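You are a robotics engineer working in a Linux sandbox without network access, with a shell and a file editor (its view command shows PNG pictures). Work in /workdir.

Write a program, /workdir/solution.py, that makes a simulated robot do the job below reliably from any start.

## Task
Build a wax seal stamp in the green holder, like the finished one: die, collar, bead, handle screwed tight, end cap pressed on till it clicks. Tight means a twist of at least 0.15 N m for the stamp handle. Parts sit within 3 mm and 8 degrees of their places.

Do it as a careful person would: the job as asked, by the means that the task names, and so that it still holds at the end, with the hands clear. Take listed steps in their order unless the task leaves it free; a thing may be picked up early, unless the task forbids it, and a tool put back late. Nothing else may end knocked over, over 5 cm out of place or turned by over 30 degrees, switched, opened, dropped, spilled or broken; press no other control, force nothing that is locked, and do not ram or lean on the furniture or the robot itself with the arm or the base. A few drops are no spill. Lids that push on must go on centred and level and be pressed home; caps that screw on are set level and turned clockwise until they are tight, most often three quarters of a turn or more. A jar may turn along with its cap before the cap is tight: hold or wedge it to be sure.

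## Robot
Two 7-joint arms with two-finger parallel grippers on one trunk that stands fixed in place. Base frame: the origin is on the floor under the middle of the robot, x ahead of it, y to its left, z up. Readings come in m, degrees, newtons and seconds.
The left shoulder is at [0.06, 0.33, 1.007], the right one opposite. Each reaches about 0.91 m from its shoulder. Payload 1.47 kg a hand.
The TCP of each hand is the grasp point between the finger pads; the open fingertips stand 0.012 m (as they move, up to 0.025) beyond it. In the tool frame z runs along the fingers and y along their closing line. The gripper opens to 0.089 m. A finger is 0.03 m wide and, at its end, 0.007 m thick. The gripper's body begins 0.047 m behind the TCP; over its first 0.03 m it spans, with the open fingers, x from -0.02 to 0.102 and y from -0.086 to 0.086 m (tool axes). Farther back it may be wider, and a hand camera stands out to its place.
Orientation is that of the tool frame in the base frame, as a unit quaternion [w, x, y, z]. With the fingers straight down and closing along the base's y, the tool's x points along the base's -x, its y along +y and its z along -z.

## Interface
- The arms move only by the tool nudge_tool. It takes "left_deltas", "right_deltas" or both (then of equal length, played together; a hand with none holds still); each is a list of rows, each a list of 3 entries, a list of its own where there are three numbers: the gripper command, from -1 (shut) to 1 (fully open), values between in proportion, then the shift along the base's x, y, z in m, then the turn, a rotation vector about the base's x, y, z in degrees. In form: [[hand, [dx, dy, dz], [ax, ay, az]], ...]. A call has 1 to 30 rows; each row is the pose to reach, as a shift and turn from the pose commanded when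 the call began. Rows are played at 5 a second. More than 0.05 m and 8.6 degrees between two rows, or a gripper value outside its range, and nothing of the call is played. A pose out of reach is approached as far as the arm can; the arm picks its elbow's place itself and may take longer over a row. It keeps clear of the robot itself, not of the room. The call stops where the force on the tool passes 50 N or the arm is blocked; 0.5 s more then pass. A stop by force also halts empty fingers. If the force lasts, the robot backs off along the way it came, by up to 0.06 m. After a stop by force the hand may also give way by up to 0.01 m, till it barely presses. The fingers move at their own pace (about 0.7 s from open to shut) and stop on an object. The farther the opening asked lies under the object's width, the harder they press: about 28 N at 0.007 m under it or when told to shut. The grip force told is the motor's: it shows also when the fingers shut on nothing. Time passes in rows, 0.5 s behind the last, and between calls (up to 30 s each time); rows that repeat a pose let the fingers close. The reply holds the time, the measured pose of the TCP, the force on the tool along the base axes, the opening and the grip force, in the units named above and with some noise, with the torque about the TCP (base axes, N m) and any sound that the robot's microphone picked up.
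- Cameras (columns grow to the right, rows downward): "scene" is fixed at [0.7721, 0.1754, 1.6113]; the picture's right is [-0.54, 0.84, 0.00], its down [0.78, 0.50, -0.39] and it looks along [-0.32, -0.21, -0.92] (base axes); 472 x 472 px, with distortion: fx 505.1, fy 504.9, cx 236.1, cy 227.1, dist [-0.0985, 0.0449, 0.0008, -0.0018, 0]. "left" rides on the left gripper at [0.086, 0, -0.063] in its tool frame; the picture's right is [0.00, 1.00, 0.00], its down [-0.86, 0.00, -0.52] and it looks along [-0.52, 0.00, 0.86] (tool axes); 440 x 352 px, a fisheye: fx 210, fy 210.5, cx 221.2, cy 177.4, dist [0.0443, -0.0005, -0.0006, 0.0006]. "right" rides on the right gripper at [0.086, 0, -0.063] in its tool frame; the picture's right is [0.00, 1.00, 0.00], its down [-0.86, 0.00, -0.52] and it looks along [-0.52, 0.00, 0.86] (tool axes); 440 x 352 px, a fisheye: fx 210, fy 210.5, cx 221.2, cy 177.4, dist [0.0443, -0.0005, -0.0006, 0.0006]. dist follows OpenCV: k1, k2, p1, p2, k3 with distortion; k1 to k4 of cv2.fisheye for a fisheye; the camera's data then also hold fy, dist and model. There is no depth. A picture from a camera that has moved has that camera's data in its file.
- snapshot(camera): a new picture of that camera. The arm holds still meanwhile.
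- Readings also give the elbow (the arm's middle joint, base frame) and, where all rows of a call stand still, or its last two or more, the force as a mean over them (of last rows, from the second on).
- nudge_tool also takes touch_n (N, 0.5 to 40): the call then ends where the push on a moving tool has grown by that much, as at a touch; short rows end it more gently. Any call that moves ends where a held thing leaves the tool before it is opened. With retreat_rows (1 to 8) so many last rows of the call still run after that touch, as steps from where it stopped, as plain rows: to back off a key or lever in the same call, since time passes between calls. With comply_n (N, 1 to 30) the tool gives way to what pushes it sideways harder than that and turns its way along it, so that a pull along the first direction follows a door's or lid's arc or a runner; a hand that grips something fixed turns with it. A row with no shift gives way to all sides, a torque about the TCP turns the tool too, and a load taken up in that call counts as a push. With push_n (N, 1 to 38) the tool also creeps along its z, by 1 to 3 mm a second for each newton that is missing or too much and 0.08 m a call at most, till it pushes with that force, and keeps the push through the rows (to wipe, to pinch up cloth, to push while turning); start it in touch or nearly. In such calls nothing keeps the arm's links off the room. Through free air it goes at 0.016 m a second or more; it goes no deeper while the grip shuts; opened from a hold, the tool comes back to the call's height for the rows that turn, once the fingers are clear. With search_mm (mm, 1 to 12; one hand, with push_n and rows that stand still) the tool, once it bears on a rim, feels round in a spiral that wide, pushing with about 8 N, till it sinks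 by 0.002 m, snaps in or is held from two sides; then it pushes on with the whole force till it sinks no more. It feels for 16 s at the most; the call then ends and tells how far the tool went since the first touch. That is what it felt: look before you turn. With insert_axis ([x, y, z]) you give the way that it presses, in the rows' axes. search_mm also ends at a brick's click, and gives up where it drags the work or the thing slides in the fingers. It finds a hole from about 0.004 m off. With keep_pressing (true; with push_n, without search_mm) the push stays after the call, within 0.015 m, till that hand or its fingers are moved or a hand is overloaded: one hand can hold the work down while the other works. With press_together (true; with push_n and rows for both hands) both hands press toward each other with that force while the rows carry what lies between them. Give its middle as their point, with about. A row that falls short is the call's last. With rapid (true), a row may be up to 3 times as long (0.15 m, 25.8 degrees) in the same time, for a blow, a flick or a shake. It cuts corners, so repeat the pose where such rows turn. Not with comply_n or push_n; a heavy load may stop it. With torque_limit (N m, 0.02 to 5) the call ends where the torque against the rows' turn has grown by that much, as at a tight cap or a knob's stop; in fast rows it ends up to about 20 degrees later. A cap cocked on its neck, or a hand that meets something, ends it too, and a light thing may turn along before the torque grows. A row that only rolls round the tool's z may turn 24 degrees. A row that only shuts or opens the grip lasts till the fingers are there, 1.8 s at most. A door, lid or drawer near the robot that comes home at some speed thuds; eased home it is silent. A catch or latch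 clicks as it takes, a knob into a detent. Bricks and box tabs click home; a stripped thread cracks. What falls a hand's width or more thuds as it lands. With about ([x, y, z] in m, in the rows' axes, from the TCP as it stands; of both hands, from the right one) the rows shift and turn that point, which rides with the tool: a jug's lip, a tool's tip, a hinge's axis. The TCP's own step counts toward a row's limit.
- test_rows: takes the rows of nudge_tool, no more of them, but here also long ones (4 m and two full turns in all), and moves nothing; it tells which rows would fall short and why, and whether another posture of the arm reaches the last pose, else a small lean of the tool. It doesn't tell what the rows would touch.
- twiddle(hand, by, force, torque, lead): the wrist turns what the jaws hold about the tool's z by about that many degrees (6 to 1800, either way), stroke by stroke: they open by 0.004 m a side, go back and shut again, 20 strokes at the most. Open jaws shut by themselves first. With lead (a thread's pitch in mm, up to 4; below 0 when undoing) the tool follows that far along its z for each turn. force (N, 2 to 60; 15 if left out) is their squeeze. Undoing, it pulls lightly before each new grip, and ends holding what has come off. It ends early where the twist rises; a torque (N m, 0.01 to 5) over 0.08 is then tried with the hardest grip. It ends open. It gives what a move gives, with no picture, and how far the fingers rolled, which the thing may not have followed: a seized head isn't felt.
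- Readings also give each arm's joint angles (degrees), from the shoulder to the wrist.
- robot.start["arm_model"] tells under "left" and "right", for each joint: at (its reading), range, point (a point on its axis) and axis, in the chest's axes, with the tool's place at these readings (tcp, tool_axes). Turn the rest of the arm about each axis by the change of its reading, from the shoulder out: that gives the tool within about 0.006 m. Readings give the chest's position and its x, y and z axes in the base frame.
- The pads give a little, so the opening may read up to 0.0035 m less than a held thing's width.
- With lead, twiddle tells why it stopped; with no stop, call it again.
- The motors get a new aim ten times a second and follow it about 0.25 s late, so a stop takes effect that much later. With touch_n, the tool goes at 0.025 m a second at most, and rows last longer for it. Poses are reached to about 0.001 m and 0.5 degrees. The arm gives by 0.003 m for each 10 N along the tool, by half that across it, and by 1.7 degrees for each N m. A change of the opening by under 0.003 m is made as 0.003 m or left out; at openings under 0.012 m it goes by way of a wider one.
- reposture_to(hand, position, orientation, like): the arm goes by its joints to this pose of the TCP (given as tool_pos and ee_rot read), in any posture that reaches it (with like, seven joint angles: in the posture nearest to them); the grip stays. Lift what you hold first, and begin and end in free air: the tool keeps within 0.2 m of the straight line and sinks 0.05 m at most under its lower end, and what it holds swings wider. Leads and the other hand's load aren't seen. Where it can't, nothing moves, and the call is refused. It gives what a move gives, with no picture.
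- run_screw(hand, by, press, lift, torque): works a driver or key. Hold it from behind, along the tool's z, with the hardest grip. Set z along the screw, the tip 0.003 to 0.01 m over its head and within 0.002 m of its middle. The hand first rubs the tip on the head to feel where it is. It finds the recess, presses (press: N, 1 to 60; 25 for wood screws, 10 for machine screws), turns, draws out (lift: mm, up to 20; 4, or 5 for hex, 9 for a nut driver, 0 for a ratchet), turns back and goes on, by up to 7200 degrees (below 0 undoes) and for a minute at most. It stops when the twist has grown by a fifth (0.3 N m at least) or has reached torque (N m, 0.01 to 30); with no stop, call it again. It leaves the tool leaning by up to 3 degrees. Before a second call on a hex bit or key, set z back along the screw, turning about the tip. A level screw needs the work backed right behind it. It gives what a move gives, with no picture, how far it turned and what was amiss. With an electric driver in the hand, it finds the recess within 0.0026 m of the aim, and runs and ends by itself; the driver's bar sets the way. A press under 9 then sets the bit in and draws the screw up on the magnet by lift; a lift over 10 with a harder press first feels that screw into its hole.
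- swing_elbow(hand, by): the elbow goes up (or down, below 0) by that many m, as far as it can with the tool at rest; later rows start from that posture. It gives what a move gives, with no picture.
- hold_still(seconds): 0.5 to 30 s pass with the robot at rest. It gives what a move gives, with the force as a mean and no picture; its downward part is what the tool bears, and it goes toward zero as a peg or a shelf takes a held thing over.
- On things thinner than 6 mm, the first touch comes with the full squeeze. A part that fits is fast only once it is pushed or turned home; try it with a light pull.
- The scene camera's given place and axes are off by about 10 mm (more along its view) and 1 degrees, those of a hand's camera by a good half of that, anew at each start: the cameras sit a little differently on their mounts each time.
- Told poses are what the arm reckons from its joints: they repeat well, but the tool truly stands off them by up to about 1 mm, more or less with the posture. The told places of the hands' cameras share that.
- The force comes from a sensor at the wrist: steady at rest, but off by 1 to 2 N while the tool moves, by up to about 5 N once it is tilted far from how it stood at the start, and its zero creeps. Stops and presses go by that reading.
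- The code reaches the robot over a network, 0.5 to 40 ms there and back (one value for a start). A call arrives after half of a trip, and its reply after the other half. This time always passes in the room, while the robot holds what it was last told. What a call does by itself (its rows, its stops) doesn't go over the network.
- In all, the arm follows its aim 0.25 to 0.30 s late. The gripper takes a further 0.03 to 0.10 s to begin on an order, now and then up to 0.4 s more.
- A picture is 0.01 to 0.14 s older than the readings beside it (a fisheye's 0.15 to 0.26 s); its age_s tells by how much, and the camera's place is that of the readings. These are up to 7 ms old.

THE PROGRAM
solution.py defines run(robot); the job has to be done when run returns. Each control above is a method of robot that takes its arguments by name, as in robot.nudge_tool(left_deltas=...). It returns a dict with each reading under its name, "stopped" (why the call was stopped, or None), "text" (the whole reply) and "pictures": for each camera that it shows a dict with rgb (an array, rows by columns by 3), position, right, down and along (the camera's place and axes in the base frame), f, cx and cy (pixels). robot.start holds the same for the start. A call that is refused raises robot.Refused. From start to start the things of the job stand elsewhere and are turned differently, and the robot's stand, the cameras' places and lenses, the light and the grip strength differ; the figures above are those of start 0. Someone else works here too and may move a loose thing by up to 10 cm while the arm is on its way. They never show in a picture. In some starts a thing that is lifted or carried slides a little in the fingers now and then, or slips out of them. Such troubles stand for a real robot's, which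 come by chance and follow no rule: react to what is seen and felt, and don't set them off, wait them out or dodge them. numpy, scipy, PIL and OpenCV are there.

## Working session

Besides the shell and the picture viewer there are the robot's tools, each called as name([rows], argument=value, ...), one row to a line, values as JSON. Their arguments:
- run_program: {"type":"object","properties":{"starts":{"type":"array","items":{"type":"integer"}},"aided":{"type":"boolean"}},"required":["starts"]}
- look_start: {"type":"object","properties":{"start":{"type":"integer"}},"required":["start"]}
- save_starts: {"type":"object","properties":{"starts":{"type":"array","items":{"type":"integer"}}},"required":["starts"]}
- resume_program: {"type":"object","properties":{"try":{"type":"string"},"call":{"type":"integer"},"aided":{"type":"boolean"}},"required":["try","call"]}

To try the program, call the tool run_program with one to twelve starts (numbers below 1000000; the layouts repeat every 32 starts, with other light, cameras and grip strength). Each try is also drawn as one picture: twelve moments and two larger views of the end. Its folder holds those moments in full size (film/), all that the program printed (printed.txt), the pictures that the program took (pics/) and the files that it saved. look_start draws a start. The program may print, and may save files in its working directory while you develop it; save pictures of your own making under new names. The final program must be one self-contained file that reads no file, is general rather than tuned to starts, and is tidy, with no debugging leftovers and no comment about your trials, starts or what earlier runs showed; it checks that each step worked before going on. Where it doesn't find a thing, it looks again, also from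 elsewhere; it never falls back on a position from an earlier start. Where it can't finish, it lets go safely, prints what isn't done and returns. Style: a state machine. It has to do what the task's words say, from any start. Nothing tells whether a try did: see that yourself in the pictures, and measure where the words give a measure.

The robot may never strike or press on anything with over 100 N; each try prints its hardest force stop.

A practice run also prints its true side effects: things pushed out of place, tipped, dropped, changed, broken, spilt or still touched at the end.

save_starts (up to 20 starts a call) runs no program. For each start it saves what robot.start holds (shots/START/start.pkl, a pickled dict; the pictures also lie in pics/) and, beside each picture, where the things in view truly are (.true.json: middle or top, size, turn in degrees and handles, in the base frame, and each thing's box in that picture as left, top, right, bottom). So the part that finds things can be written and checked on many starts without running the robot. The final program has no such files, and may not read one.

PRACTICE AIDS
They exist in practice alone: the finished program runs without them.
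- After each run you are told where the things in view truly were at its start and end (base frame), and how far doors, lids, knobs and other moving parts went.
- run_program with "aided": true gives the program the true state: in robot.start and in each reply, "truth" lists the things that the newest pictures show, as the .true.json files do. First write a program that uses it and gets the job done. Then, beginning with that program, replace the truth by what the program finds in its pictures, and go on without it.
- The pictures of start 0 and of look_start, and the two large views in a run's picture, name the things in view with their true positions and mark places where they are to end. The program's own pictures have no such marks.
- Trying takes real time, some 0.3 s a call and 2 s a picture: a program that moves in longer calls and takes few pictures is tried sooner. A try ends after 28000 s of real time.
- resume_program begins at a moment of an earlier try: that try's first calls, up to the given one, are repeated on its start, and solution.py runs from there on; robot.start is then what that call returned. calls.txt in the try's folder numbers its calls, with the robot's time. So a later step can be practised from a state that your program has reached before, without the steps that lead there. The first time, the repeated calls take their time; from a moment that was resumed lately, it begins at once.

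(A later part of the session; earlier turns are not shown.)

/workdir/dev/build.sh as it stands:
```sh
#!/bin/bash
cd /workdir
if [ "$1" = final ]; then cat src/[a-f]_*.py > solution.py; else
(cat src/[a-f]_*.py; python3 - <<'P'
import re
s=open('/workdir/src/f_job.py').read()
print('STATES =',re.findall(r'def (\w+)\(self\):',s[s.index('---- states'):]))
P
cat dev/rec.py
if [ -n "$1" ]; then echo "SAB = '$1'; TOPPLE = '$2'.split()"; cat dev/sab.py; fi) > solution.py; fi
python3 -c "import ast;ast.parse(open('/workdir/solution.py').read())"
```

```bash
cd /workdir; cat src/d_arm.py src/e_plan.py
```

```text
# ---------------------------------------------------------------- arms

FULL_OPENING = 0.089
ARM_LENGTH, WRIST_BEHIND, WRIST_ASIDE = 0.649, 0.247, 0.076
EASY_POSTURE = [0, -20, 0, 125, 0, 75, 0]
CAMERA, CAMERA_AXIS = np.array([[0.086, 0, -0.063], [-0.52, 0, 0.86]])
CRUISE = TABLE + 0.175
THREAD_PITCH = 1.25


class Trouble(Exception):
    """A step didn't go as it was meant to."""


class Arm:
    """One arm with its gripper and camera. `readings` is shared by both arms."""

    def __init__(self, robot, readings, name, side):
        self.robot, self.readings, self.name, self.side = robot, readings, name, side
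        self.shoulder = np.add(readings["chest position"], readings["arm_model"][name]["point"][0])
        self.home = pose([0.40, 0.42 * side, 1.03], hand_rotation(0))
        self.mount, self.offset = np.zeros(6), np.zeros(3)
        self.opening, self.commanded, self.sounds = FULL_OPENING, self.pose, ""
        told = apply(inverse(self.pose), np.array(readings["pictures"][name]["position"]))
        self.camera = told if np.linalg.norm(told - CAMERA) > 2 * MM else CAMERA
        self.mount[2] = (CAMERA - self.camera) @ CAMERA_AXIS

    @property
    def pose(self):
        """The measured tool pose, shifted to agree with the told place of the camera."""
        w, x, y, z = self.readings[self.name + "_ee_rot"]
        return pose(self.offset + self.readings[self.name + "_tool_pos"], Rotation.from_quat([x, y, z, w]).as_matrix())

    @property
    def width(self):
        return self.readings[self.name + "_grip_width"]

    @property
    def force(self):
        return np.array(self.readings[self.name + "_force"])

    def call(self, control, goal=None, **arguments):
        """Runs a control that moves the arm, and keeps track of the pose that is then commanded."""
        reply = getattr(self.robot, control)(**arguments)
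        self.readings.update(reply)
        self.sounds += reply.get("heard") or ""
        arrived = goal is not None and not reply["stopped"] and np.less(gap(self.pose, goal), (2 * MM, 1)).all()
        self.commanded = goal if arrived else self.pose
        return reply

    def look(self):
        """Takes a picture with the hand's camera."""
        picture = self.robot.snapshot(camera=self.name)["pictures"][self.name]
        change = picture["position"] - apply(self.pose, self.camera)
        self.offset, self.commanded = self.offset + change, shifted(self.commanded, change)
        return View(picture, self.mount, self.pose, self.width)

    def slack(self, T):
        """How much farther the arm could stretch at this tool pose."""
        x, y, z = apply(inverse(T), self.shoulder) + UP * WRIST_BEHIND
        return ARM_LENGTH - np.hypot(np.hypot(x, y) - WRIST_ASIDE, z)

    def within_reach(self, T, slack):
        """The pose, drawn in toward the shoulder till the arm has that much slack."""
        inward = unit((self.shoulder - T[:3, 3]) * [1, 1, 0])
        for _ in range(150):
            if self.slack(T) >= slack:
                break
            T = shifted(T, inward * 2 * MM)
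        return T

    def outward(self, point):
        """The heading from the shoulder to a point."""
        return bearing(point - self.shoulder)

    def angles(self, T):
        """Heading, tilt and lean, the heading counted so that it never passes the shoulder's side."""
        angles, outward = hand_angles(T), self.outward(T[:3, 3])
        angles[0] = outward + wrap(angles[0] - outward)
        return angles

    def route(self, goal):
        """Poses that lead up, over everything and down to the goal, drawn in where out of reach."""
        start = self.commanded
        a, b = self.angles(start), self.angles(goal)
        way = []
        for s in np.linspace(0, 1, int(np.abs(b - a).max() / 30) + 2):
            T = pose(start[:3, 3] * (1 - s) + goal[:3, 3] * s, hand_rotation(*(a + s * (b - a))))
            T[2, 3] = max(T[2, 3], CRUISE)
            way.append(self.within_reach(T, min(0.008, self.slack(start), self.slack(goal)) - 1e-4))
        return way + [goal]

    def rows(self, poses):
        """The poses as the rows that nudge_tool takes."""
        start, rows, before = self.commanded, [], np.zeros(3)
        for T in poses:
            vector = Rotation.from_matrix(T[:3, :3] @ start[:3, :3].T).as_rotvec(degrees=True)
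            before = min(vector, vector - 360 * unit(vector), key=lambda v: np.linalg.norm(v - before))
            rows.append([2 * self.opening / FULL_OPENING - 1, (T[:3, 3] - start[:3, 3]).tolist(), before.tolist()])
        return {self.name + "_deltas": rows}

    def can_follow(self, way):
        return "would fall short" not in self.robot.test_rows(**self.rows(way))["text"]

    def follow(self, way, step=0.03, rest=3, **guard):
        """Moves through the poses. Returns the last reply, whose "stopped" tells why it ended early."""
        poses, here, heading = [], self.commanded, np.zeros(3)
        for T in way:
            course = T[:3, 3] - here[:3, 3]
            if poses and unit(course) @ heading < 0.7:
                poses.append(here)
            poses += between(here, T, step)
            here, heading = T, unit(course)
        poses += [here] * rest
        while poses:
            count = len(poses) if len(poses) <= 30 else min(30, len(poses) - rest - 1)
            if np.any(np.greater(gap(self.commanded, poses[0]), (0.045, 8.4))):
                raise Trouble("the %s arm fell short of its way" % self.name)
            reply = self.call("nudge_tool", poses[count - 1], **self.rows(poses[:count]), **guard)
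            poses = [] if reply["stopped"] else poses[count:]
        return reply

    def go(self, way, step=0.03):
        """Moves through free air and checks that the hand has arrived."""
        reply = self.follow(way, step)
        distance, angle = gap(self.pose, way[-1])
        if reply["stopped"] or distance > 0.004 or angle > 2:
            raise Trouble(reply["stopped"] or "the %s arm fell short" % self.name)

    def feel(self, T, force, step=MM):
        """Moves toward the pose till the tool meets `force`. Returns the reply."""
        course = unit((T - self.commanded)[:3, 3])
        reply = self.follow([T], step, rest=1, touch_n=force)
        if "row's line" in (reply["stopped"] or ""):
            self.commanded = shifted(T, course * (course @ (self.pose - T)[:3, 3]))
        return reply

    def grip(self, opening):
        self.opening = float(np.clip(opening, 0, FULL_OPENING))
        self.follow([self.commanded], rest=2)

    def twiddle(self, degrees, torque):
        """Turns the handle on its thread. Returns how far, and whether the twist rose to `torque`."""
        reply = self.call("twiddle", hand=self.name, by=degrees, force=15, torque=torque,
                          lead=float(np.copysign(THREAD_PITCH, degrees)))
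        self.opening = self.width
        return reply["fingers rolled"], "twist" in (reply["stopped"] or "")

    @property
    def parked(self):
        return gap(self.pose, self.home)[0] < 0.01

    def go_home(self):
        """Parks the arm at its own side, in an easy posture."""
        if not self.parked:
            way = self.route(self.home)
            self.follow(way if self.can_follow(way) else [way[0], self.within_reach(shifted(way[0], UP * 0.1), 0.008)])
        if not self.parked or np.abs(np.subtract(self.readings[self.name + "_joint angles"], EASY_POSTURE)).max() > 50:
            self.reposture()

    def reposture(self):
        x, y, z, w = Rotation.from_matrix(self.home[:3, :3]).as_quat()
        self.call("reposture_to", hand=self.name, position=self.home[:3, 3].tolist(),
                  orientation=[w, x, y, z], like=EASY_POSTURE)

# ---------------------------------------------------------------- planning

# For each part, in mm: the height on its axis where the pads take it, its width there, and how far
# the fingertips may reach past that point.
HOLDS = {"die": (36, 7.4, 13), "collar": (6.5, 20.5, 6), "bead": (6.8, 25.6, 6), "handle": (44.5, 31.6, 16.5),
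         "cap": (6.2, 26.3, 6)}
LYING_DIE_HOLD, INVERTED_CAP_HOLD, HANDLE_FOOT_HOLD = (6.3, 24.2, 6), (1.5, 26.3, 6), (10, 21.2, 10)
# The height above the table at which each part first meets the work, and at which it comes to rest.
ENTRY = {"die": 26.8 * MM, "collar": 71 * MM, "bead": 71 * MM, "handle": 71 * MM, "cap": 118 * MM}
REST = dict(SEAT, handle=65 * MM, cap=113.3 * MM)
# The clearance before a grasp and on the way; the die needs more, as its smooth stem may slide in the fingers.
HOVER, HEADROOM, DIE_SAG = 35 * MM, 11 * MM, 9 * MM
# How far above and behind its entry a part is held for the camera to see the work.
VIEW_GAP, VIEW_BACK = 18 * MM, 10 * MM
HEADINGS = np.arange(-135, 136, 15)

# `place` is the tool pose at which the part is let go; `aim` is "mount", "stand" or "lay".
Plan = namedtuple("Plan", "arm grasp place aim")


def obstacle_points(things):
    """Points on the things, with all the room beneath them filled in."""
    points = [apply(t.pose, t.points) for t in things]
    points += [p - UP * drop for t, p in zip(things, points) if t.height > 0.05 for drop in (0.02, 0.04)]
    return np.vstack(points + [np.zeros((1, 3))])


def box_distance(points, T, low, high):
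    """How near the points come to boxes that are given in the frame T."""
    local = apply(inverse(T), points)[:, None]
    return np.linalg.norm(np.maximum(low - local, local - high).clip(0), axis=-1).min()


def lowest(T, low, high):
    """The height of the lowest corner of boxes that are given in the frame T."""
    return T[2, 3] + np.minimum(low * T[2, :3], high * T[2, :3]).sum(-1).min()


def lift_over(points, T, low, high):
    """How far boxes, given in the frame T, must rise to pass over the table and the points."""
    local = apply(inverse(T), points)[:, None]
    a, b = (low - HEADROOM - local) / (T[2, :3] + 1e-9), (high + HEADROOM - local) / (T[2, :3] + 1e-9)
    enter, leave = np.minimum(a, b).max(-1), np.maximum(a, b).min(-1)
    return np.max(-enter[enter < leave], initial=TABLE + HEADROOM - lowest(T, low, high))


def strain(arm, T, opening, obstacles):
    """How awkward a tool pose is for an arm; infinite if it is out of reach or would touch something."""
    slack = arm.slack(T)
    twist = abs(arm.angles(T)[0] - arm.outward(T[:3, 3]))
    if slack < 0.5 * MM or twist > 140:
        return np.inf
    low, high = gripper_boxes(opening)
    if lowest(T, low[4:], high[4:]) < TABLE + 8 * MM:
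        return np.inf
    room = box_distance(obstacles, T, low, high)
    if room < 3 * MM:
        return np.inf
    return (twist / 100) ** 2 + 2 * ramp(-slack, -0.03, 0) ** 2 + 6 * ramp(-room, -0.022, 0) ** 2


class Grasp(namedtuple("Grasp", "heading tilt lean aside flat height width past")):
    """A way to take a thing: the hand's angles, and where on the pads and on the thing it is held.

    A flat grasp can move a lying thing, but can't raise it.
    """

    @property
    def opening(self):
        return self.width + 16 * MM

    def pose(self, thing):
        """The tool pose that takes the thing with the fingertips just clear of its support, or None."""
        R = turn(np.radians(self.lean) * thing.pose[:3, 2]) @ hand_rotation(self.heading, self.tilt)
        T = pose(apply(thing.pose, UP * self.height) - R @ [self.aside, 0, fingertip(self.width) - self.past], R)
        low, high = np.hstack([gripper_boxes(w)[:, :4] for w in (self.width, self.opening)])
        support = apply(thing.pose, thing.points)[:, 2].min()
        back = max(0.0, support + 1.5 * MM - lowest(T, low, high)) / -R[2, 2]
        return shifted(T, -R[:, 2] * back) if self.past - back > 2 * MM else None


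def hold_on(thing):
    hold = LYING_DIE_HOLD if thing.name == "die" and thing.lying else HOLDS[thing.name]
    return np.array(INVERTED_CAP_HOLD if thing.inverted else hold) * MM


def grasps(thing, arm):
    """All the ways to take a thing, as (cost, grasp)."""
    axis, slants = bearing(thing.pose[:3, 2]), range(-45, 46, 5)
    if thing.lying:
        holds = [(False, hold_on(thing))] + [(True, np.array(HANDLE_FOOT_HOLD) * MM)] * (thing.name == "handle")
        ways = [(flat + abs(lean) / 8 + (t / 40) ** 2, axis + h, t, lean, flat, hold)
                for flat, hold in holds for h in (0, 180) for t in slants for lean in (0, -10, 10, -20, 20)]
        ways += [(1.5 + (t / 40) ** 2, axis + h, t, 0, True, (thing.height / 2, thing.height, 13 * MM))
                 for h in (-90, 90) for t in slants]
    else:
        ways = [(t / 12 + (t / 20) ** 2, arm.outward(thing.middle) + h, t, 0, False, hold_on(thing))
                for h in HEADINGS for t in ((0, 8, 15, 20, 25, 30) if thing.upright else (-22, 0, 15, 30))]
    for cost, heading, tilt, lean, flat, hold in ways:
        squat = hold[0] < 7 * MM
        aside = -np.clip(0.42 * tilt + (0 if thing.upright else 6), -11, 11) * MM if squat else 0.0
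        yield cost, Grasp(heading, tilt, lean, aside, flat, *hold)
        for edge in (-11 * MM, 11 * MM) if squat and not lean else ():
            yield cost + 2, Grasp(heading, tilt, lean, edge, flat, *hold)


def slant(hold):
    """The tilt of the tool at which a thing, held at the pose `hold` in the tool frame, is upright."""
    return np.degrees(np.arctan2(hold[0, 2], -hold[2, 2]))


def placing_pose(hold, foot, heading, tilt=None):
    """The tool pose that brings a held thing's foot to `foot`, upright unless a tilt is given."""
    R = hand_rotation(heading, slant(hold) if tilt is None else tilt)
    return pose(foot - R @ hold[:3, 3], R)


def square_heading(hold, holder, heading):
    """The heading nearest to the given one at which the held die lines up with the pocket."""
    die = placing_pose(hold, UP, heading) @ hold
    return heading + wrap(bearing(holder.pose[:3, 0]) - bearing(die[:3, 0]), 90)


class Planner:
    """Plans how one part is taken and where it goes: onto the stamp if it can, else a step toward that."""

    def __init__(self, job, thing):
        self.job, self.thing, self.holder = job, thing, job.things["holder"]
        self.all = obstacle_points(job.others(thing.name))
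        self.loose = obstacle_points([t for t in job.others(thing.name) if t.name not in ("holder", "stamp")])
        self.known, self.free = {}, []

    def strain(self, arm, grasp, T, obstacles, lift=HOVER):
        """The strain of a pose that is reached from `lift` above."""
        key = (arm.name, grasp.width, T.round(3).tobytes())
            clear = arm.slack(shifted(T, UP * lift)) > 0.5 * MM
            self.known[key] = strain(arm, T, grasp.opening, obstacles) if clear else np.inf

    def picks(self):
        """The grasps that can be made, as (cost, arm, grasp, hold), the best first."""
        found, underside = [], apply(self.thing.pose, self.thing.points)[:, 2].min()
        around = self.all[self.all[:, 2] > underside + MM]
        for arm in self.job.arms:
            for cost, grasp in grasps(self.thing, arm):
                T = grasp.pose(self.thing)
                if T is not None:
                    cost += 3 * sum(np.less(gap(T, failed), (0.012, 20)).all() for failed in self.job.failed_grasps)
                    found.append((cost + self.strain(arm, grasp, T, around), arm, grasp, inverse(T) @ self.thing.pose))
        return sorted((f for f in found if f[0] < np.inf), key=lambda f: f[0])

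    def spots(self, shoulder=None):
        """Free places on the way to the holder, well in from the edge and in reach of a shoulder, as (cost, place)."""
        places, room = self.job.table.bare
        free = np.linalg.norm(places[:, None, :2] - self.all[:, :2], axis=-1).min(1)
        reach = 0 * free if shoulder is None else np.linalg.norm((places - shoulder)[:, :2], axis=1)
        way = sum(np.linalg.norm(places - t.middle, axis=1) for t in (self.thing, self.holder))
        cost = (4 * ramp(-room, -0.1, -0.035) ** 2 + 4 * ramp(-free, -0.08, -0.03) ** 2 + 2 * ramp(reach, 0.67, 0.7)
                + 14 * way)
        chosen = []
        for i in np.argsort(cost):
            if free[i] > 0.035 and reach[i] < 0.7 and all(np.linalg.norm(places[i] - p) > 0.045 for _, p in chosen):
                chosen.append((cost[i], places[i]))
        return chosen[:14]

    def mount(self, arm, grasp, hold):
        """Tool poses that put the thing on the stamp, each with its cost."""
        name = self.thing.name
        if name != self.job.due or not self.thing.upright or (name == "handle" and grasp.tilt):
            return
        foot = self.holder.pose[:3, 3] + UP * REST[name]
        headings = arm.outward(foot) + HEADINGS
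        if name == "die":
            headings = {round(square_heading(hold, self.holder, h), 1) for h in headings}
        for heading in headings:
            T = placing_pose(hold, foot, heading)
            yield self.strain(arm, grasp, T, self.loose, ENTRY[name] + VIEW_GAP - REST[name]), T

    def stand(self, arm, grasp, hold):
        """Tool poses that stand the thing up; a squat one is let go leaning, and drops onto its foot."""
        wanted, tall = slant(hold), self.thing.name == "handle"
        tilt = np.clip(wanted, -50, 62) if tall else np.clip(wanted, -30, 52)
        if grasp.flat or abs(wanted - tilt) > (0 if tall else 40):
            return
        for cost, T in self.on_table(arm, grasp, hold, tilt):
            yield cost + (tilt / 40) ** 2, T

    def lay(self, arm, grasp, hold):
        """Tool poses that lay the thing on its side, placed and turned so that it can be stood up from there."""
        if self.thing.upright:
            return
        laid, tilt = Thing(self.thing.name), grasp.tilt + (84 if self.thing.inverted and grasp.tilt < 0 else 0)
        for cost, T in self.on_table(arm, grasp, hold, tilt):
            laid.pose = T @ hold
            yield cost + self.prospect(laid), T

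    def prospect(self, laid):
        """The strain of the grasp with which a laid thing would then be raised."""
        if laid.inverted:
            return 20
        axis, tilts = bearing(laid.pose[:3, 2]), (-25, 35) if laid.name == "handle" else (0, 25)
        ways = [Grasp(axis + flip, tilt, 0, 0, False, *hold_on(laid)) for flip, tilt in zip((0, 180), tilts)]
        poses = [(grasp, grasp.pose(laid)) for grasp in ways]
        strains = [self.strain(arm, grasp, T, self.all) for grasp, T in poses if T is not None for arm in self.job.arms]
        return min(strains, default=np.inf)

    def on_table(self, arm, grasp, hold, tilt):
        """Tool poses at which the held thing, or else a fingertip, meets the table at a free place."""
        for cost, place in self.free:
            for heading in arm.outward(place) + HEADINGS[1::2]:
                T = placing_pose(hold @ pose(UP * self.thing.height / 2), place, heading, tilt)
                low = min(apply(T @ hold, self.thing.points)[:, 2].min(), lowest(T, *gripper_boxes(grasp.width)[:, :4]))
                T = shifted(T, UP * (TABLE - low))
                if self.strain(arm, grasp, T, self.all) < np.inf:
                    yield cost + self.strain(arm, grasp, T, self.all), T

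    def plans(self):
        """Plans, the best first."""
        picks = self.picks()
        for aim in (self.mount, self.stand, self.lay):
            self.free = self.spots(self.job.builder.shoulder if aim == self.stand else None)
            plans, usable = [], 0
            for cost, arm, grasp, hold in picks:
                options = sorted((o for o in aim(arm, grasp, hold) if o[0] < np.inf), key=lambda o: o[0])
                plans += [(cost + more, Plan(arm, grasp, place, aim.__name__)) for more, place in options[:3]]
                usable += bool(options)
                if usable >= (60 if aim == self.mount else 14):
                    break
            yield from (plan for _, plan in sorted(plans, key=lambda p: p[0])[:14])

    def carry_way(self, arm, grasp, hold, start, goal):
        """A short, low way for the hand and its load that keeps off other things and off the table's edge."""
        hand, sag = gripper_boxes(grasp.opening), UP * DIE_SAG * (self.thing.name == "die" and self.thing.upright)
        load = self.thing.points.min(0, keepdims=True) - sag, self.thing.points.max(0, keepdims=True)
        a, b, ends = arm.angles(start), arm.angles(goal), np.array([start[:3, 3], goal[:3, 3]])
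        slack = min(0.008, arm.slack(shifted(start, UP * 0.02)), arm.slack(goal)) - 1e-4
        across, obstacles, ways = np.cross(unit(ends[1] - ends[0]), UP), self.all[::2], []
        count = int(max(np.linalg.norm(ends[1] - ends[0]) / 0.012, np.abs(b - a).max() / 6)) + 3
        for bulge in (0, -0.04, 0.04, -0.08, 0.08, -0.13, 0.13):
            way = []
            for s in np.linspace(0, 1, count):
                place = ends[0] + s * (ends[1] - ends[0]) + across * bulge * np.sin(np.pi * s)
                place[2] = ends[:, 2].min()
                T = arm.within_reach(pose(place, hand_rotation(*(a + s * (b - a)))), slack)
                way.append(shifted(T, UP * max(lift_over(obstacles, T, *hand), lift_over(obstacles, T @ hold, *load))))
            heights = np.array([T[2, 3] for T in way])
            heights[[0, -1]] = np.maximum(heights[[0, -1]], ends[:, 2] + [HEADROOM, 0])
            heights = ndimage.maximum_filter(heights, 3, mode="nearest")
            heights = (heights - 0.02 * np.abs(np.arange(count) - np.arange(count)[:, None])).max(1)
            way = [arm.within_reach(shifted(T, UP * (z - T[2, 3])), slack) for T, z in zip(way, heights)] + [goal]
            track = np.array([apply(T @ hold, UP * self.thing.height / 2) for T in [start] + way])
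            room = self.job.table.read(self.job.table.room, track[1:])
            danger = (track[1:, 2] - TABLE + 0.02) * (1 + 4 * ramp(-room, -0.1, 0))
            ways.append((danger @ np.linalg.norm(np.diff(track, axis=0), axis=1), way))
        return min(ways, key=lambda w: w[0])[1]
```

```bash
cd /workdir; cat src/f_job.py
```

```text
# ---------------------------------------------------------------- the job

# Survey views of the left arm, as the camera's place with heading and tilt; the right arm's are mirrored.
SURVEY = [(0.63, 0.20, 1.04, 0, 15), (0.66, 0.22, 1.03, 80, 15), (0.74, 0.12, 1.01, -10, 0),
          (0.63, 0.02, 1.04, -80, 15), (0.56, 0.08, 1.05, -20, 40)]
SEARCH_ORDER = ["holder", "sample", "bead", "handle", "die", "cap", "collar"]
# The likeness from which a thing counts as seen.
SEEN, HOLDER_SEEN, HOLD_SEEN = 0.4, 0.6, 0.15
# The least turn that brings the handle to the end of its thread, and the twists (N m) it is screwed to.
THREAD_TURN, SNUG, TIGHT = 1100, 0.07, (0.25, 0.19)
# How often a state may come round for one part.
PATIENCE = 12


class Job:
    """The state machine: each state is a method that does one step and returns the next state."""

    def __init__(self, robot):
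        self.robot = robot
        readings = dict(robot.start)
        self.arms = [Arm(robot, readings, "left", 1), Arm(robot, readings, "right", -1)]
        self.things, self.built, self.lost, self.misses, self.failed_grasps = {}, [], [], [], []
        self.table = self.plan = self.hold = self.taken = None
        self.handled, self.slid, self.turned, self.fastened = ORDER[0], 0.0, 0.0, False
        self.visits = Counter()

    def run(self):
        state = self.prepare
        while state:
            self.visits[state, len(self.built)] += 1
            if max(self.visits.values()) > PATIENCE and state not in (self.put_back, self.carry, self.set_down):
                state = self.give_up
            try:
                state = state()
            except (Trouble, ValueError, self.robot.Refused) as trouble:
                print("Trouble:", trouble)
                state = self.recover if state != self.give_up else None
        left = ORDER[len(self.built):]
        print("Not done: " + ", ".join(left) if left else "The stamp is built.")

    # ------------------------------------------------------------ helpers

    @property
    def due(self):
        """The name of the part that is built in next."""
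        return ORDER[len(self.built)]

    @property
    def part(self):
        return self.things[self.handled]

    @property
    def builder(self):
        return self.nearest(self.things["holder"].middle)

    @property
    def foot(self):
        """The height of the held part's foot above the table."""
        return (self.arm.pose @ self.hold)[2, 3] - TABLE

    def tries(self, state):
        return self.visits[state, len(self.built)]

    def nearest(self, place):
        return min(self.arms, key=lambda arm: np.linalg.norm(arm.shoulder - place) - 0.001 * (arm is self.arm))

    def others(self, name=None):
        """The things whose places are known, but for the named one."""
        return [t for t in self.things.values() if t.name != name and t.name not in self.lost]

    def use(self, arm):
        """Hands the work to an arm; the other one gets out of its way."""
        if arm is not self.arm:
            self.arm.go_home()
        self.arm = arm

    def view_pose(self, eye, heading, tilt):
        R = hand_rotation(heading, tilt)
        return self.arm.within_reach(pose(eye - R @ CAMERA, R), 0.01)

    def view_from(self, T):
        self.arm.opening = FULL_OPENING
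        self.arm.follow(self.arm.route(T))
        return self.arm.look()

    def sweep(self, shift):
        """Views of the whole table, from both hands in turn."""
        views = []
        for arm in sorted(self.arms, key=lambda arm: arm is not self.arm):
            self.use(arm)
            views += [self.view_from(self.view_pose(np.array([x + shift, y * arm.side, z]), heading * arm.side, tilt))
                      for x, y, z, heading, tilt in SURVEY]
        return views

    def circle(self, place, heights, offset, turns):
        """Views of a place from several sides, each from the lowest height that keeps the hand clear."""
        self.use(self.nearest(place))
        obstacles, views = obstacle_points(self.things.values()), []
        for heading in self.arm.outward(place) + np.array(turns):
            for height in heights:
                T = self.view_pose(place * [1, 1, 0] + euler(heading) @ [offset, 0, TABLE + height], heading, 10)
                if box_distance(obstacles, T, *gripper_boxes(FULL_OPENING)) > 0.025:
                    break
            views.append(self.view_from(T))
        return views

    def locate(self, name, views, region, least=0.0):
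        """Takes the best match in a region of the table for the thing's pose, if it is good enough."""
        others = [t for t in self.others(name) if (name, t.name) != ("holder", "stamp")]
        found = [f for f in find(name, views, self.table, others, region) if f[0] > least]
        if found:
            self.things[name] = max(found, key=lambda f: f[0] - self.doubt(f[1]))[1]
            self.restack()
        return bool(found)

    def doubt(self, thing):
        """What speaks against a match: far from the holder, amid clutter, sought there in vain, or tipped over."""
        away = np.linalg.norm(thing.middle - self.things.get("holder", thing).middle)
        misses = sum(name == thing.name and np.linalg.norm(thing.middle - place) < 0.015 for name, place in self.misses)
        clutter = self.table.read(self.table.clutter, thing.middle[None])[0]
        tipped = thing.lying and thing.name not in self.things
        return 0.5 * away + 0.4 * clutter + 0.15 * min(misses, 2) + 0.1 * tipped

    def on_seat(self, views):
        """Whether the views show the next part on the stamp's axis; if so, it is no longer lost."""
        name, base = self.due, self.things.get("stamp", self.things["holder"]).pose
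        height = SEAT[name] if self.fastened else REST[name]
        part = Thing(name, pose(base[:3, 3] * [1, 1, 0] + UP * (TABLE + height), base[:3, :3]))
        fit({part: freedom(0.7 * MM, 2)}, views, self.others(name), (3, 2))
        score = covering(part, views) - 0.15 if name == "collar" else likeness(part, views, self.others(name))[0]
        if score > SEEN:
            self.things[name] = part
            self.lost.remove(name)
        return score > SEEN

    def restack(self):
        """Makes the stamp of the parts built so far, in the middle of the holder."""
        if self.built:
            self.things["stamp"] = Thing("stamp", shifted(self.things["holder"].pose, UP * SEAT["die"]), self.built)

    def see_hold(self, view):
        """Measures how far the part has slid down in the fingers, or else sideways; tells whether it hangs straight."""
        part = self.part
        part.pose = before = view.tool @ self.hold
        closing = view.tool[:3, 1]
        fit({part: np.c_[np.r_[closing * MM, 0, 0, 0], freedom(0, 3, 2 * MM)[:, 1:]]}, [view], (), (5, 4, 3, 2))
        self.slid = before[2, 3] - part.pose[2, 3]
        part.pose = shifted(part.pose, UP * self.slid)
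        if self.slid < 1.5 * MM:
            part.pose, self.slid = before, 0.0
            fit({part: freedom(MM, 3)}, [view], (), (3, 2, 2))
        self.hold = inverse(view.tool) @ part.pose
        part.pose = shifted(part.pose, -UP * self.slid)
        return not likeness(part, [view])[0] < HOLD_SEEN

    def see_work(self, views):
        """Measures where the holder and the stamp in it stand; tells whether they are there at all."""
        holder, things = self.things["holder"], self.others()
        before = holder.pose
        fit({holder: freedom(0.01, 10)}, views, things, (9, 6, 4, 3, 2))
        if not likeness(holder, views, things)[0] > HOLDER_SEEN:
            holder.pose = before
            return False
        if self.built:
            self.restack()
            stamp, things = self.things["stamp"], self.others()
            fit({stamp: freedom(MM, 2)}, views, things, (4, 3, 2, 2))
        return True

    def feasible(self, planner, plan):
        """Whether the arm can make all the moves of a plan, from where it is or else from its parking place."""
        self.use(plan.arm)
        arm, T = self.arm, plan.grasp.pose(self.part)
        onward = [T] + planner.carry_way(arm, plan.grasp, inverse(T) @ self.part.pose, T, self.above_place(plan))[::3]
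        for _ in range(1 if arm.parked else 2):
            if arm.can_follow(arm.route(shifted(T, UP * HOVER)) + onward + [self.above_place(plan), plan.place]):
                return True
            arm.go_home()
        return False

    def above_place(self, plan):
        """Where a carry ends: over the table, or where the camera sees past the part onto the work."""
        if plan.aim != "mount":
            return shifted(plan.place, UP * 0.015)
        name = self.part.name
        back = euler(hand_angles(plan.place)[0])[:, 0] * -VIEW_BACK
        return shifted(plan.place, back + UP * (ENTRY[name] + VIEW_GAP - REST[name]))

    def seat_pose(self, height):
        """The tool pose that holds the part in line with the work, its foot at `height` above the table."""
        heading, holder = hand_angles(self.arm.commanded)[0], self.things["holder"]
        if self.part.name == "die":
            heading = square_heading(self.hold, holder, heading)
        axis = self.things.get("stamp", holder).pose[:3, 3] * [1, 1, 0]
        return placing_pose(self.hold, axis + UP * (TABLE + height), heading)

    def holding(self):
        return self.hold is not None and abs(self.arm.width - self.plan.grasp.width) < 3.5 * MM

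    def can_put_back(self):
        return self.holding() and self.plan.place is not self.taken

    def let_go(self):
        """Opens the fingers and draws them back along their own length, then up."""
        arm = self.arm
        self.hold = None
        arm.grip(max(arm.opening, arm.width + 0.014))
        T = arm.commanded
        back = shifted(T, -T[:3, 2] * 0.035 if abs(hand_angles(T)[1]) > 32 else UP * 0.02)
        arm.follow([back, arm.within_reach(shifted(back, UP * 0.025), 0.002)], step=0.01)

    def missing(self, name):
        """Notes that a thing isn't where it was thought to be. Returns the state that deals with it."""
        if name not in self.lost:
            self.lost.append(name)
            self.misses.append((name, self.things[name].middle))
        return self.search if self.hold is None else self.put_back

    def dropped(self):
        """Notes that the held part has fallen. Returns the state that deals with it."""
        print("The", self.part.name, "left the fingers.")
        self.part.pose = shifted(self.part.pose, (self.arm.pose[:3, 3] - self.part.middle) * [1, 1, 0])
        self.hold = None
        return self.missing(self.part.name)

    # ------------------------------------------------------------ states

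    def prepare(self):
        """Brings both arms into an easy posture."""
        for arm in self.arms:
            arm.reposture()
        return self.survey

    def survey(self):
        """Looks over the table with both hands, finds all things anew and corrects the cameras' mounts."""
        views = self.sweep(0.02 * (self.tries(self.survey) % 3 - 1))
        doubtful, self.lost = self.lost, [name for name in SEARCH_ORDER if name not in self.built]
        self.table, mounts = Table(views), [arm.mount for arm in self.arms]
        for name in list(self.lost):
            if self.locate(name, views, self.table.usable):
                self.lost.remove(name)
            if "holder" in self.lost:
                return self.survey
            if name in ("holder", "handle"):
                calibrate(self.others(), views, mounts, (14, 10, 6, 4) if name == "holder" else (5, 3, 2))
                self.table = Table(views)
        for mount in mounts:
            calibrate([copy(t) for t in self.others()], [v for v in views if v.mount is mount], [mount], (4, 3, 2, 2))
        calibrate(self.others(), views, [], (3, 2))
        self.lost = list(dict.fromkeys(doubtful + self.lost))
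        if "sample" in self.lost and self.tries(self.survey) >= 3:
            self.lost.remove("sample")
        return self.search if self.lost else self.choose

    def search(self):
        """Looks for a lost thing from above where it was last."""
        name = self.lost[0]
        if name not in self.things or self.tries(self.search) % 4 == 0:
            return self.survey
        place = self.things[name].middle
        views = self.circle(place, [0.25], 0.06, (-50, 0, 50))
        if name == self.due and gap(pose(place), self.things["holder"].pose)[0] < 0.15:
            if self.see_work(views) and self.on_seat(views):
                return self.record
        return self.inspect if self.locate(name, views, self.table.around(place, 0.15)) else self.survey

    def inspect(self):
        """Looks closely at a thing that was just found or put down, to see how it and its neighbours lie."""
        name = self.lost[0]
        place = self.things[name].middle
        views = self.circle(place, np.arange(0.16, 0.27, 0.02), 0.06, (-60, 0, 60))
        if self.locate(name, views, self.table.around(place, 0.06)):
            self.lost.remove(name)
        else:
            self.misses.append((name, place))
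        for other in self.others(name):
            if other.name in ORDER and np.linalg.norm(other.middle - place) < 0.08:
                self.locate(other.name, views, self.table.around(other.middle, 0.04), least=0.5)
        return self.search if self.lost else self.choose

    def choose(self):
        """Picks the best plan for the next part; if there is none, for clearing away a part that is in its way."""
        place = self.things[self.due].middle
        distances = {t.name: np.linalg.norm(t.middle - place) for t in self.things.values() if t.name in ORDER}
        for self.handled in sorted((name for name in distances if distances[name] < 0.07), key=distances.get):
            planner = Planner(self, self.part)
            for plan in planner.plans():
                if self.feasible(planner, plan):
                    self.plan = plan
                    return self.approach
        self.handled = self.due
        raise Trouble("no way to take the " + self.due)

    def approach(self):
        """Hovers over the part and looks whether it is still there."""
        arm, part, grasp = self.arm, self.part, self.plan.grasp
        arm.opening = grasp.opening
        arm.go(arm.route(shifted(grasp.pose(part), UP * HOVER)))
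        view, before = arm.look(), part.pose
        if not track(part, view, self.others(part.name)) > SEEN:
            part.pose = before
            return self.missing(part.name)
        if part.name == "cap" and reversed_cap(part, view):
            part.pose = part.pose @ pose(UP * part.height, euler(0, 180))
            return self.choose
        if part.lying:
            # One view along its axis shows how far it has rolled, but not how near it is.
            across = unit(np.cross(before[:3, 2], UP))
            part.pose = shifted(before, across * (across @ (part.pose - before)[:3, 3]))
        distance, angle = gap(part.pose, before)
        return self.choose if distance > 5 * MM or (part.square and angle > 6) else self.grasp

    def grasp(self):
        """Takes the part, and checks by the opening that it is between the fingers."""
        arm, part, grasp = self.arm, self.part, self.plan.grasp
        T = grasp.pose(part)
        arm.go([shifted(T, UP * (HOVER - 5 * MM))])
        for force in (4, 6):
            arm.feel(T, force, step=4 * MM)
            if (arm.pose - T)[2, 3] < 1.5 * MM:
                arm.grip(grasp.width - 0.009)
                hold = inverse(arm.pose) @ part.pose
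                self.hold, self.taken = shifted(hold, -apply(hold, UP * grasp.height) * [0, 1, 0]), T
                break
        if not self.holding():
            self.failed_grasps.append(T)
            self.let_go()
            return self.missing(part.name)
        return self.screw if part.name == "handle" and self.foot > SEAT["bead"] else self.carry

    def carry(self):
        """Takes the part to just above its place."""
        arm, plan = self.arm, self.plan
        way = Planner(self, self.part).carry_way(arm, plan.grasp, self.hold, arm.commanded, self.above_place(plan))
        reply = arm.follow(way[:-1:2] + way[-2:], step=0.036)
        if not self.holding():
            return self.dropped()
        if reply["stopped"]:
            raise Trouble(reply["stopped"])
        return self.align if plan.aim == "mount" else self.set_down

    def set_down(self):
        """Puts the part on the table, where the next grasp can take it."""
        arm, part = self.arm, self.part
        arm.feel(shifted(self.plan.place, -UP * 0.006), 2)
        part.pose = arm.pose @ self.hold
        self.let_go()
        self.lost.insert(0, part.name)
        return self.inspect

    def put_back(self):
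        """Returns the held part to where it was taken."""
        self.plan = self.plan._replace(place=self.taken, aim="lay")
        return self.carry

    def align(self):
        """Sees the held part and the work in one picture, so that the camera's errors cancel."""
        view = self.arm.look()
        if not self.see_hold(view) and self.tries(self.put_back) < 2:
            return self.put_back
        if not self.see_work([view]):
            return self.missing("holder")
        self.plan = self.plan._replace(place=self.seat_pose(REST[self.part.name]))
        distance, angle = gap(self.arm.pose, self.above_place(self.plan))
        if distance > 4 * MM or angle > 4:
            self.arm.go([self.above_place(self.plan)])
            return self.align
        return self.insert

    def insert(self):
        """Lowers the part; where it lands on the rim, feels for the way in."""
        arm, name = self.arm, self.part.name
        entry, rest = self.seat_pose(ENTRY[name]), self.seat_pose(REST[name])
        arm.go([shifted(entry, UP * VIEW_GAP)])
        arm.sounds = ""
        arm.feel(shifted(rest, -UP * 4 * MM), 8, step=1.5 * MM)
        askew = self.foot - self.slid > ENTRY[name] + 5 * MM
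        if self.holding() and not askew and self.foot > 0.7 * REST[name] + 0.3 * ENTRY[name]:
            arm.follow([arm.commanded], rest=2, push_n=8, search_mm=3, insert_axis=[0, 0, -1])
        if not self.holding():
            return self.dropped()
        if self.foot - self.slid > (REST[name] + ENTRY[name]) / 2:
            arm.follow([shifted(arm.commanded, UP * 0.012), self.above_place(self.plan)], step=0.01)
            return self.align if self.tries(self.insert) % 2 and not askew else self.put_back
        return {"handle": self.screw, "cap": self.press}.get(name, self.release)

    def screw(self):
        """Runs the handle down its thread till the twist rises."""
        self.hold = None
        for _ in range(4):
            degrees, snug = self.arm.twiddle(540, SNUG)
            self.turned += degrees
            if snug:
                return self.tighten
        return self.release

    def tighten(self):
        """Tightens the handle; less hard, yet still well over what is asked, if the fingers slip on it."""
        for degrees, torque in zip((36, 12), TIGHT):
            degrees, tight = self.arm.twiddle(degrees, torque)
            self.turned += degrees
            if tight:
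                self.fastened = self.turned > THREAD_TURN or self.tries(self.back_off) > 0
                return self.release if self.fastened else self.back_off
        return self.release

    def back_off(self):
        """Undoes a handle that has bound before the end of its thread, so that it can be started anew."""
        degrees, _ = self.arm.twiddle(-(self.turned + 180), 2 * TIGHT[0])
        self.turned = max(0.0, self.turned + degrees)
        return self.release

    def press(self):
        """Pushes the cap down, harder step by step, till it clicks."""
        arm = self.arm
        for _ in range(6):
            if "snap" not in arm.sounds and arm.force[2] < 30:
                arm.feel(shifted(arm.commanded, -UP * 5 * MM), 10)
        arm.follow([shifted(arm.commanded, UP * (arm.pose - arm.commanded)[2, 3])], step=MM)
        return self.release

    def push_home(self):
        """Sets the shut fingertips on a cap that lies loose on the handle."""
        self.use(self.builder)
        arm, top = self.arm, self.part.middle + UP * (self.part.height / 2 + fingertip(0))
        T = pose(top, hand_rotation(arm.outward(top)))
        arm.opening = 0.0
        arm.go(arm.route(shifted(T, UP * 0.015)))
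        arm.feel(shifted(T, -UP * 0.005), 4)
        return self.press

    def release(self):
        """Lets go of the mounted part and looks whether it sits in its place."""
        part = self.part
        part.pose = shifted(self.things["holder"].pose, UP * REST[part.name])
        self.arm.opening = self.plan.grasp.opening
        self.let_go()
        self.fastened |= part.name == "cap" and "snap" in self.arm.sounds
        views = [self.arm.look()]
        self.lost.append(part.name)
        return self.record if self.see_work(views) and self.on_seat(views) else self.search

    def record(self):
        """Counts a part on its seat as built, once it is fastened."""
        name = self.handled = self.due
        if name in ("handle", "cap") and not self.fastened:
            return self.choose if name == "handle" else self.push_home
        self.built.append(self.things.pop(name).name)
        self.fastened = False
        self.restack()
        return self.park if self.built == ORDER else self.choose

    def recover(self):
        """After a move that failed: puts back what is held, parks the arm and looks again."""
        if self.can_put_back():
            return self.put_back
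        self.park()
        if self.built != ORDER:
            return self.missing(self.handled) if self.handled in self.things else self.survey

    def give_up(self):
        """Puts back what is held and parks the arm."""
        return self.put_back if self.can_put_back() else self.park()

    def park(self):
        """Lets go, after lowering what is still held, and takes the hand out of the way."""
        if self.holding():
            self.arm.feel(shifted(self.arm.commanded, -UP * (self.foot + 0.005)), 2, step=4 * MM)
        self.let_go()
        self.arm.go_home()


def run(robot):
    Job(robot).run()
```

```bash
cat /tmp/bash_jobs.1000/2a21d047450f/stdout | tail -70; cat /tmp/bash_jobs.1000/2a21d047450f/stderr | tail
```

```text
die mean [1.15 0.87] max [2.91 2.8 ]
collar mean [1.34 0.93] max [7.47 2.3 ]
bead mean [1.19 1.02] max [2.84 2.78]
handle mean [1.13 0.84] max [2.93 2.42]
cap mean [1.05 0.76] max [2.05 1.79]
holder mean [1.03 0.82] max [2.44 2.2 ]
sample mean [1.42 1.42] max [4.16 4.16]
033_start131 collar [7.5 2.3]
033_start164 collar [5.1 1.3]
033_start166 sample [4.2 4.2]

real	15m9.374s
user	27m9.968s
sys	0m22.239s
```

```bash
cd /workdir; dev/build.sh; cp -r src src_034; ls
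```

```text
dev
pics
runs
shots
solution.py
src
src_018
src_021
src_026
src_034
start0
```

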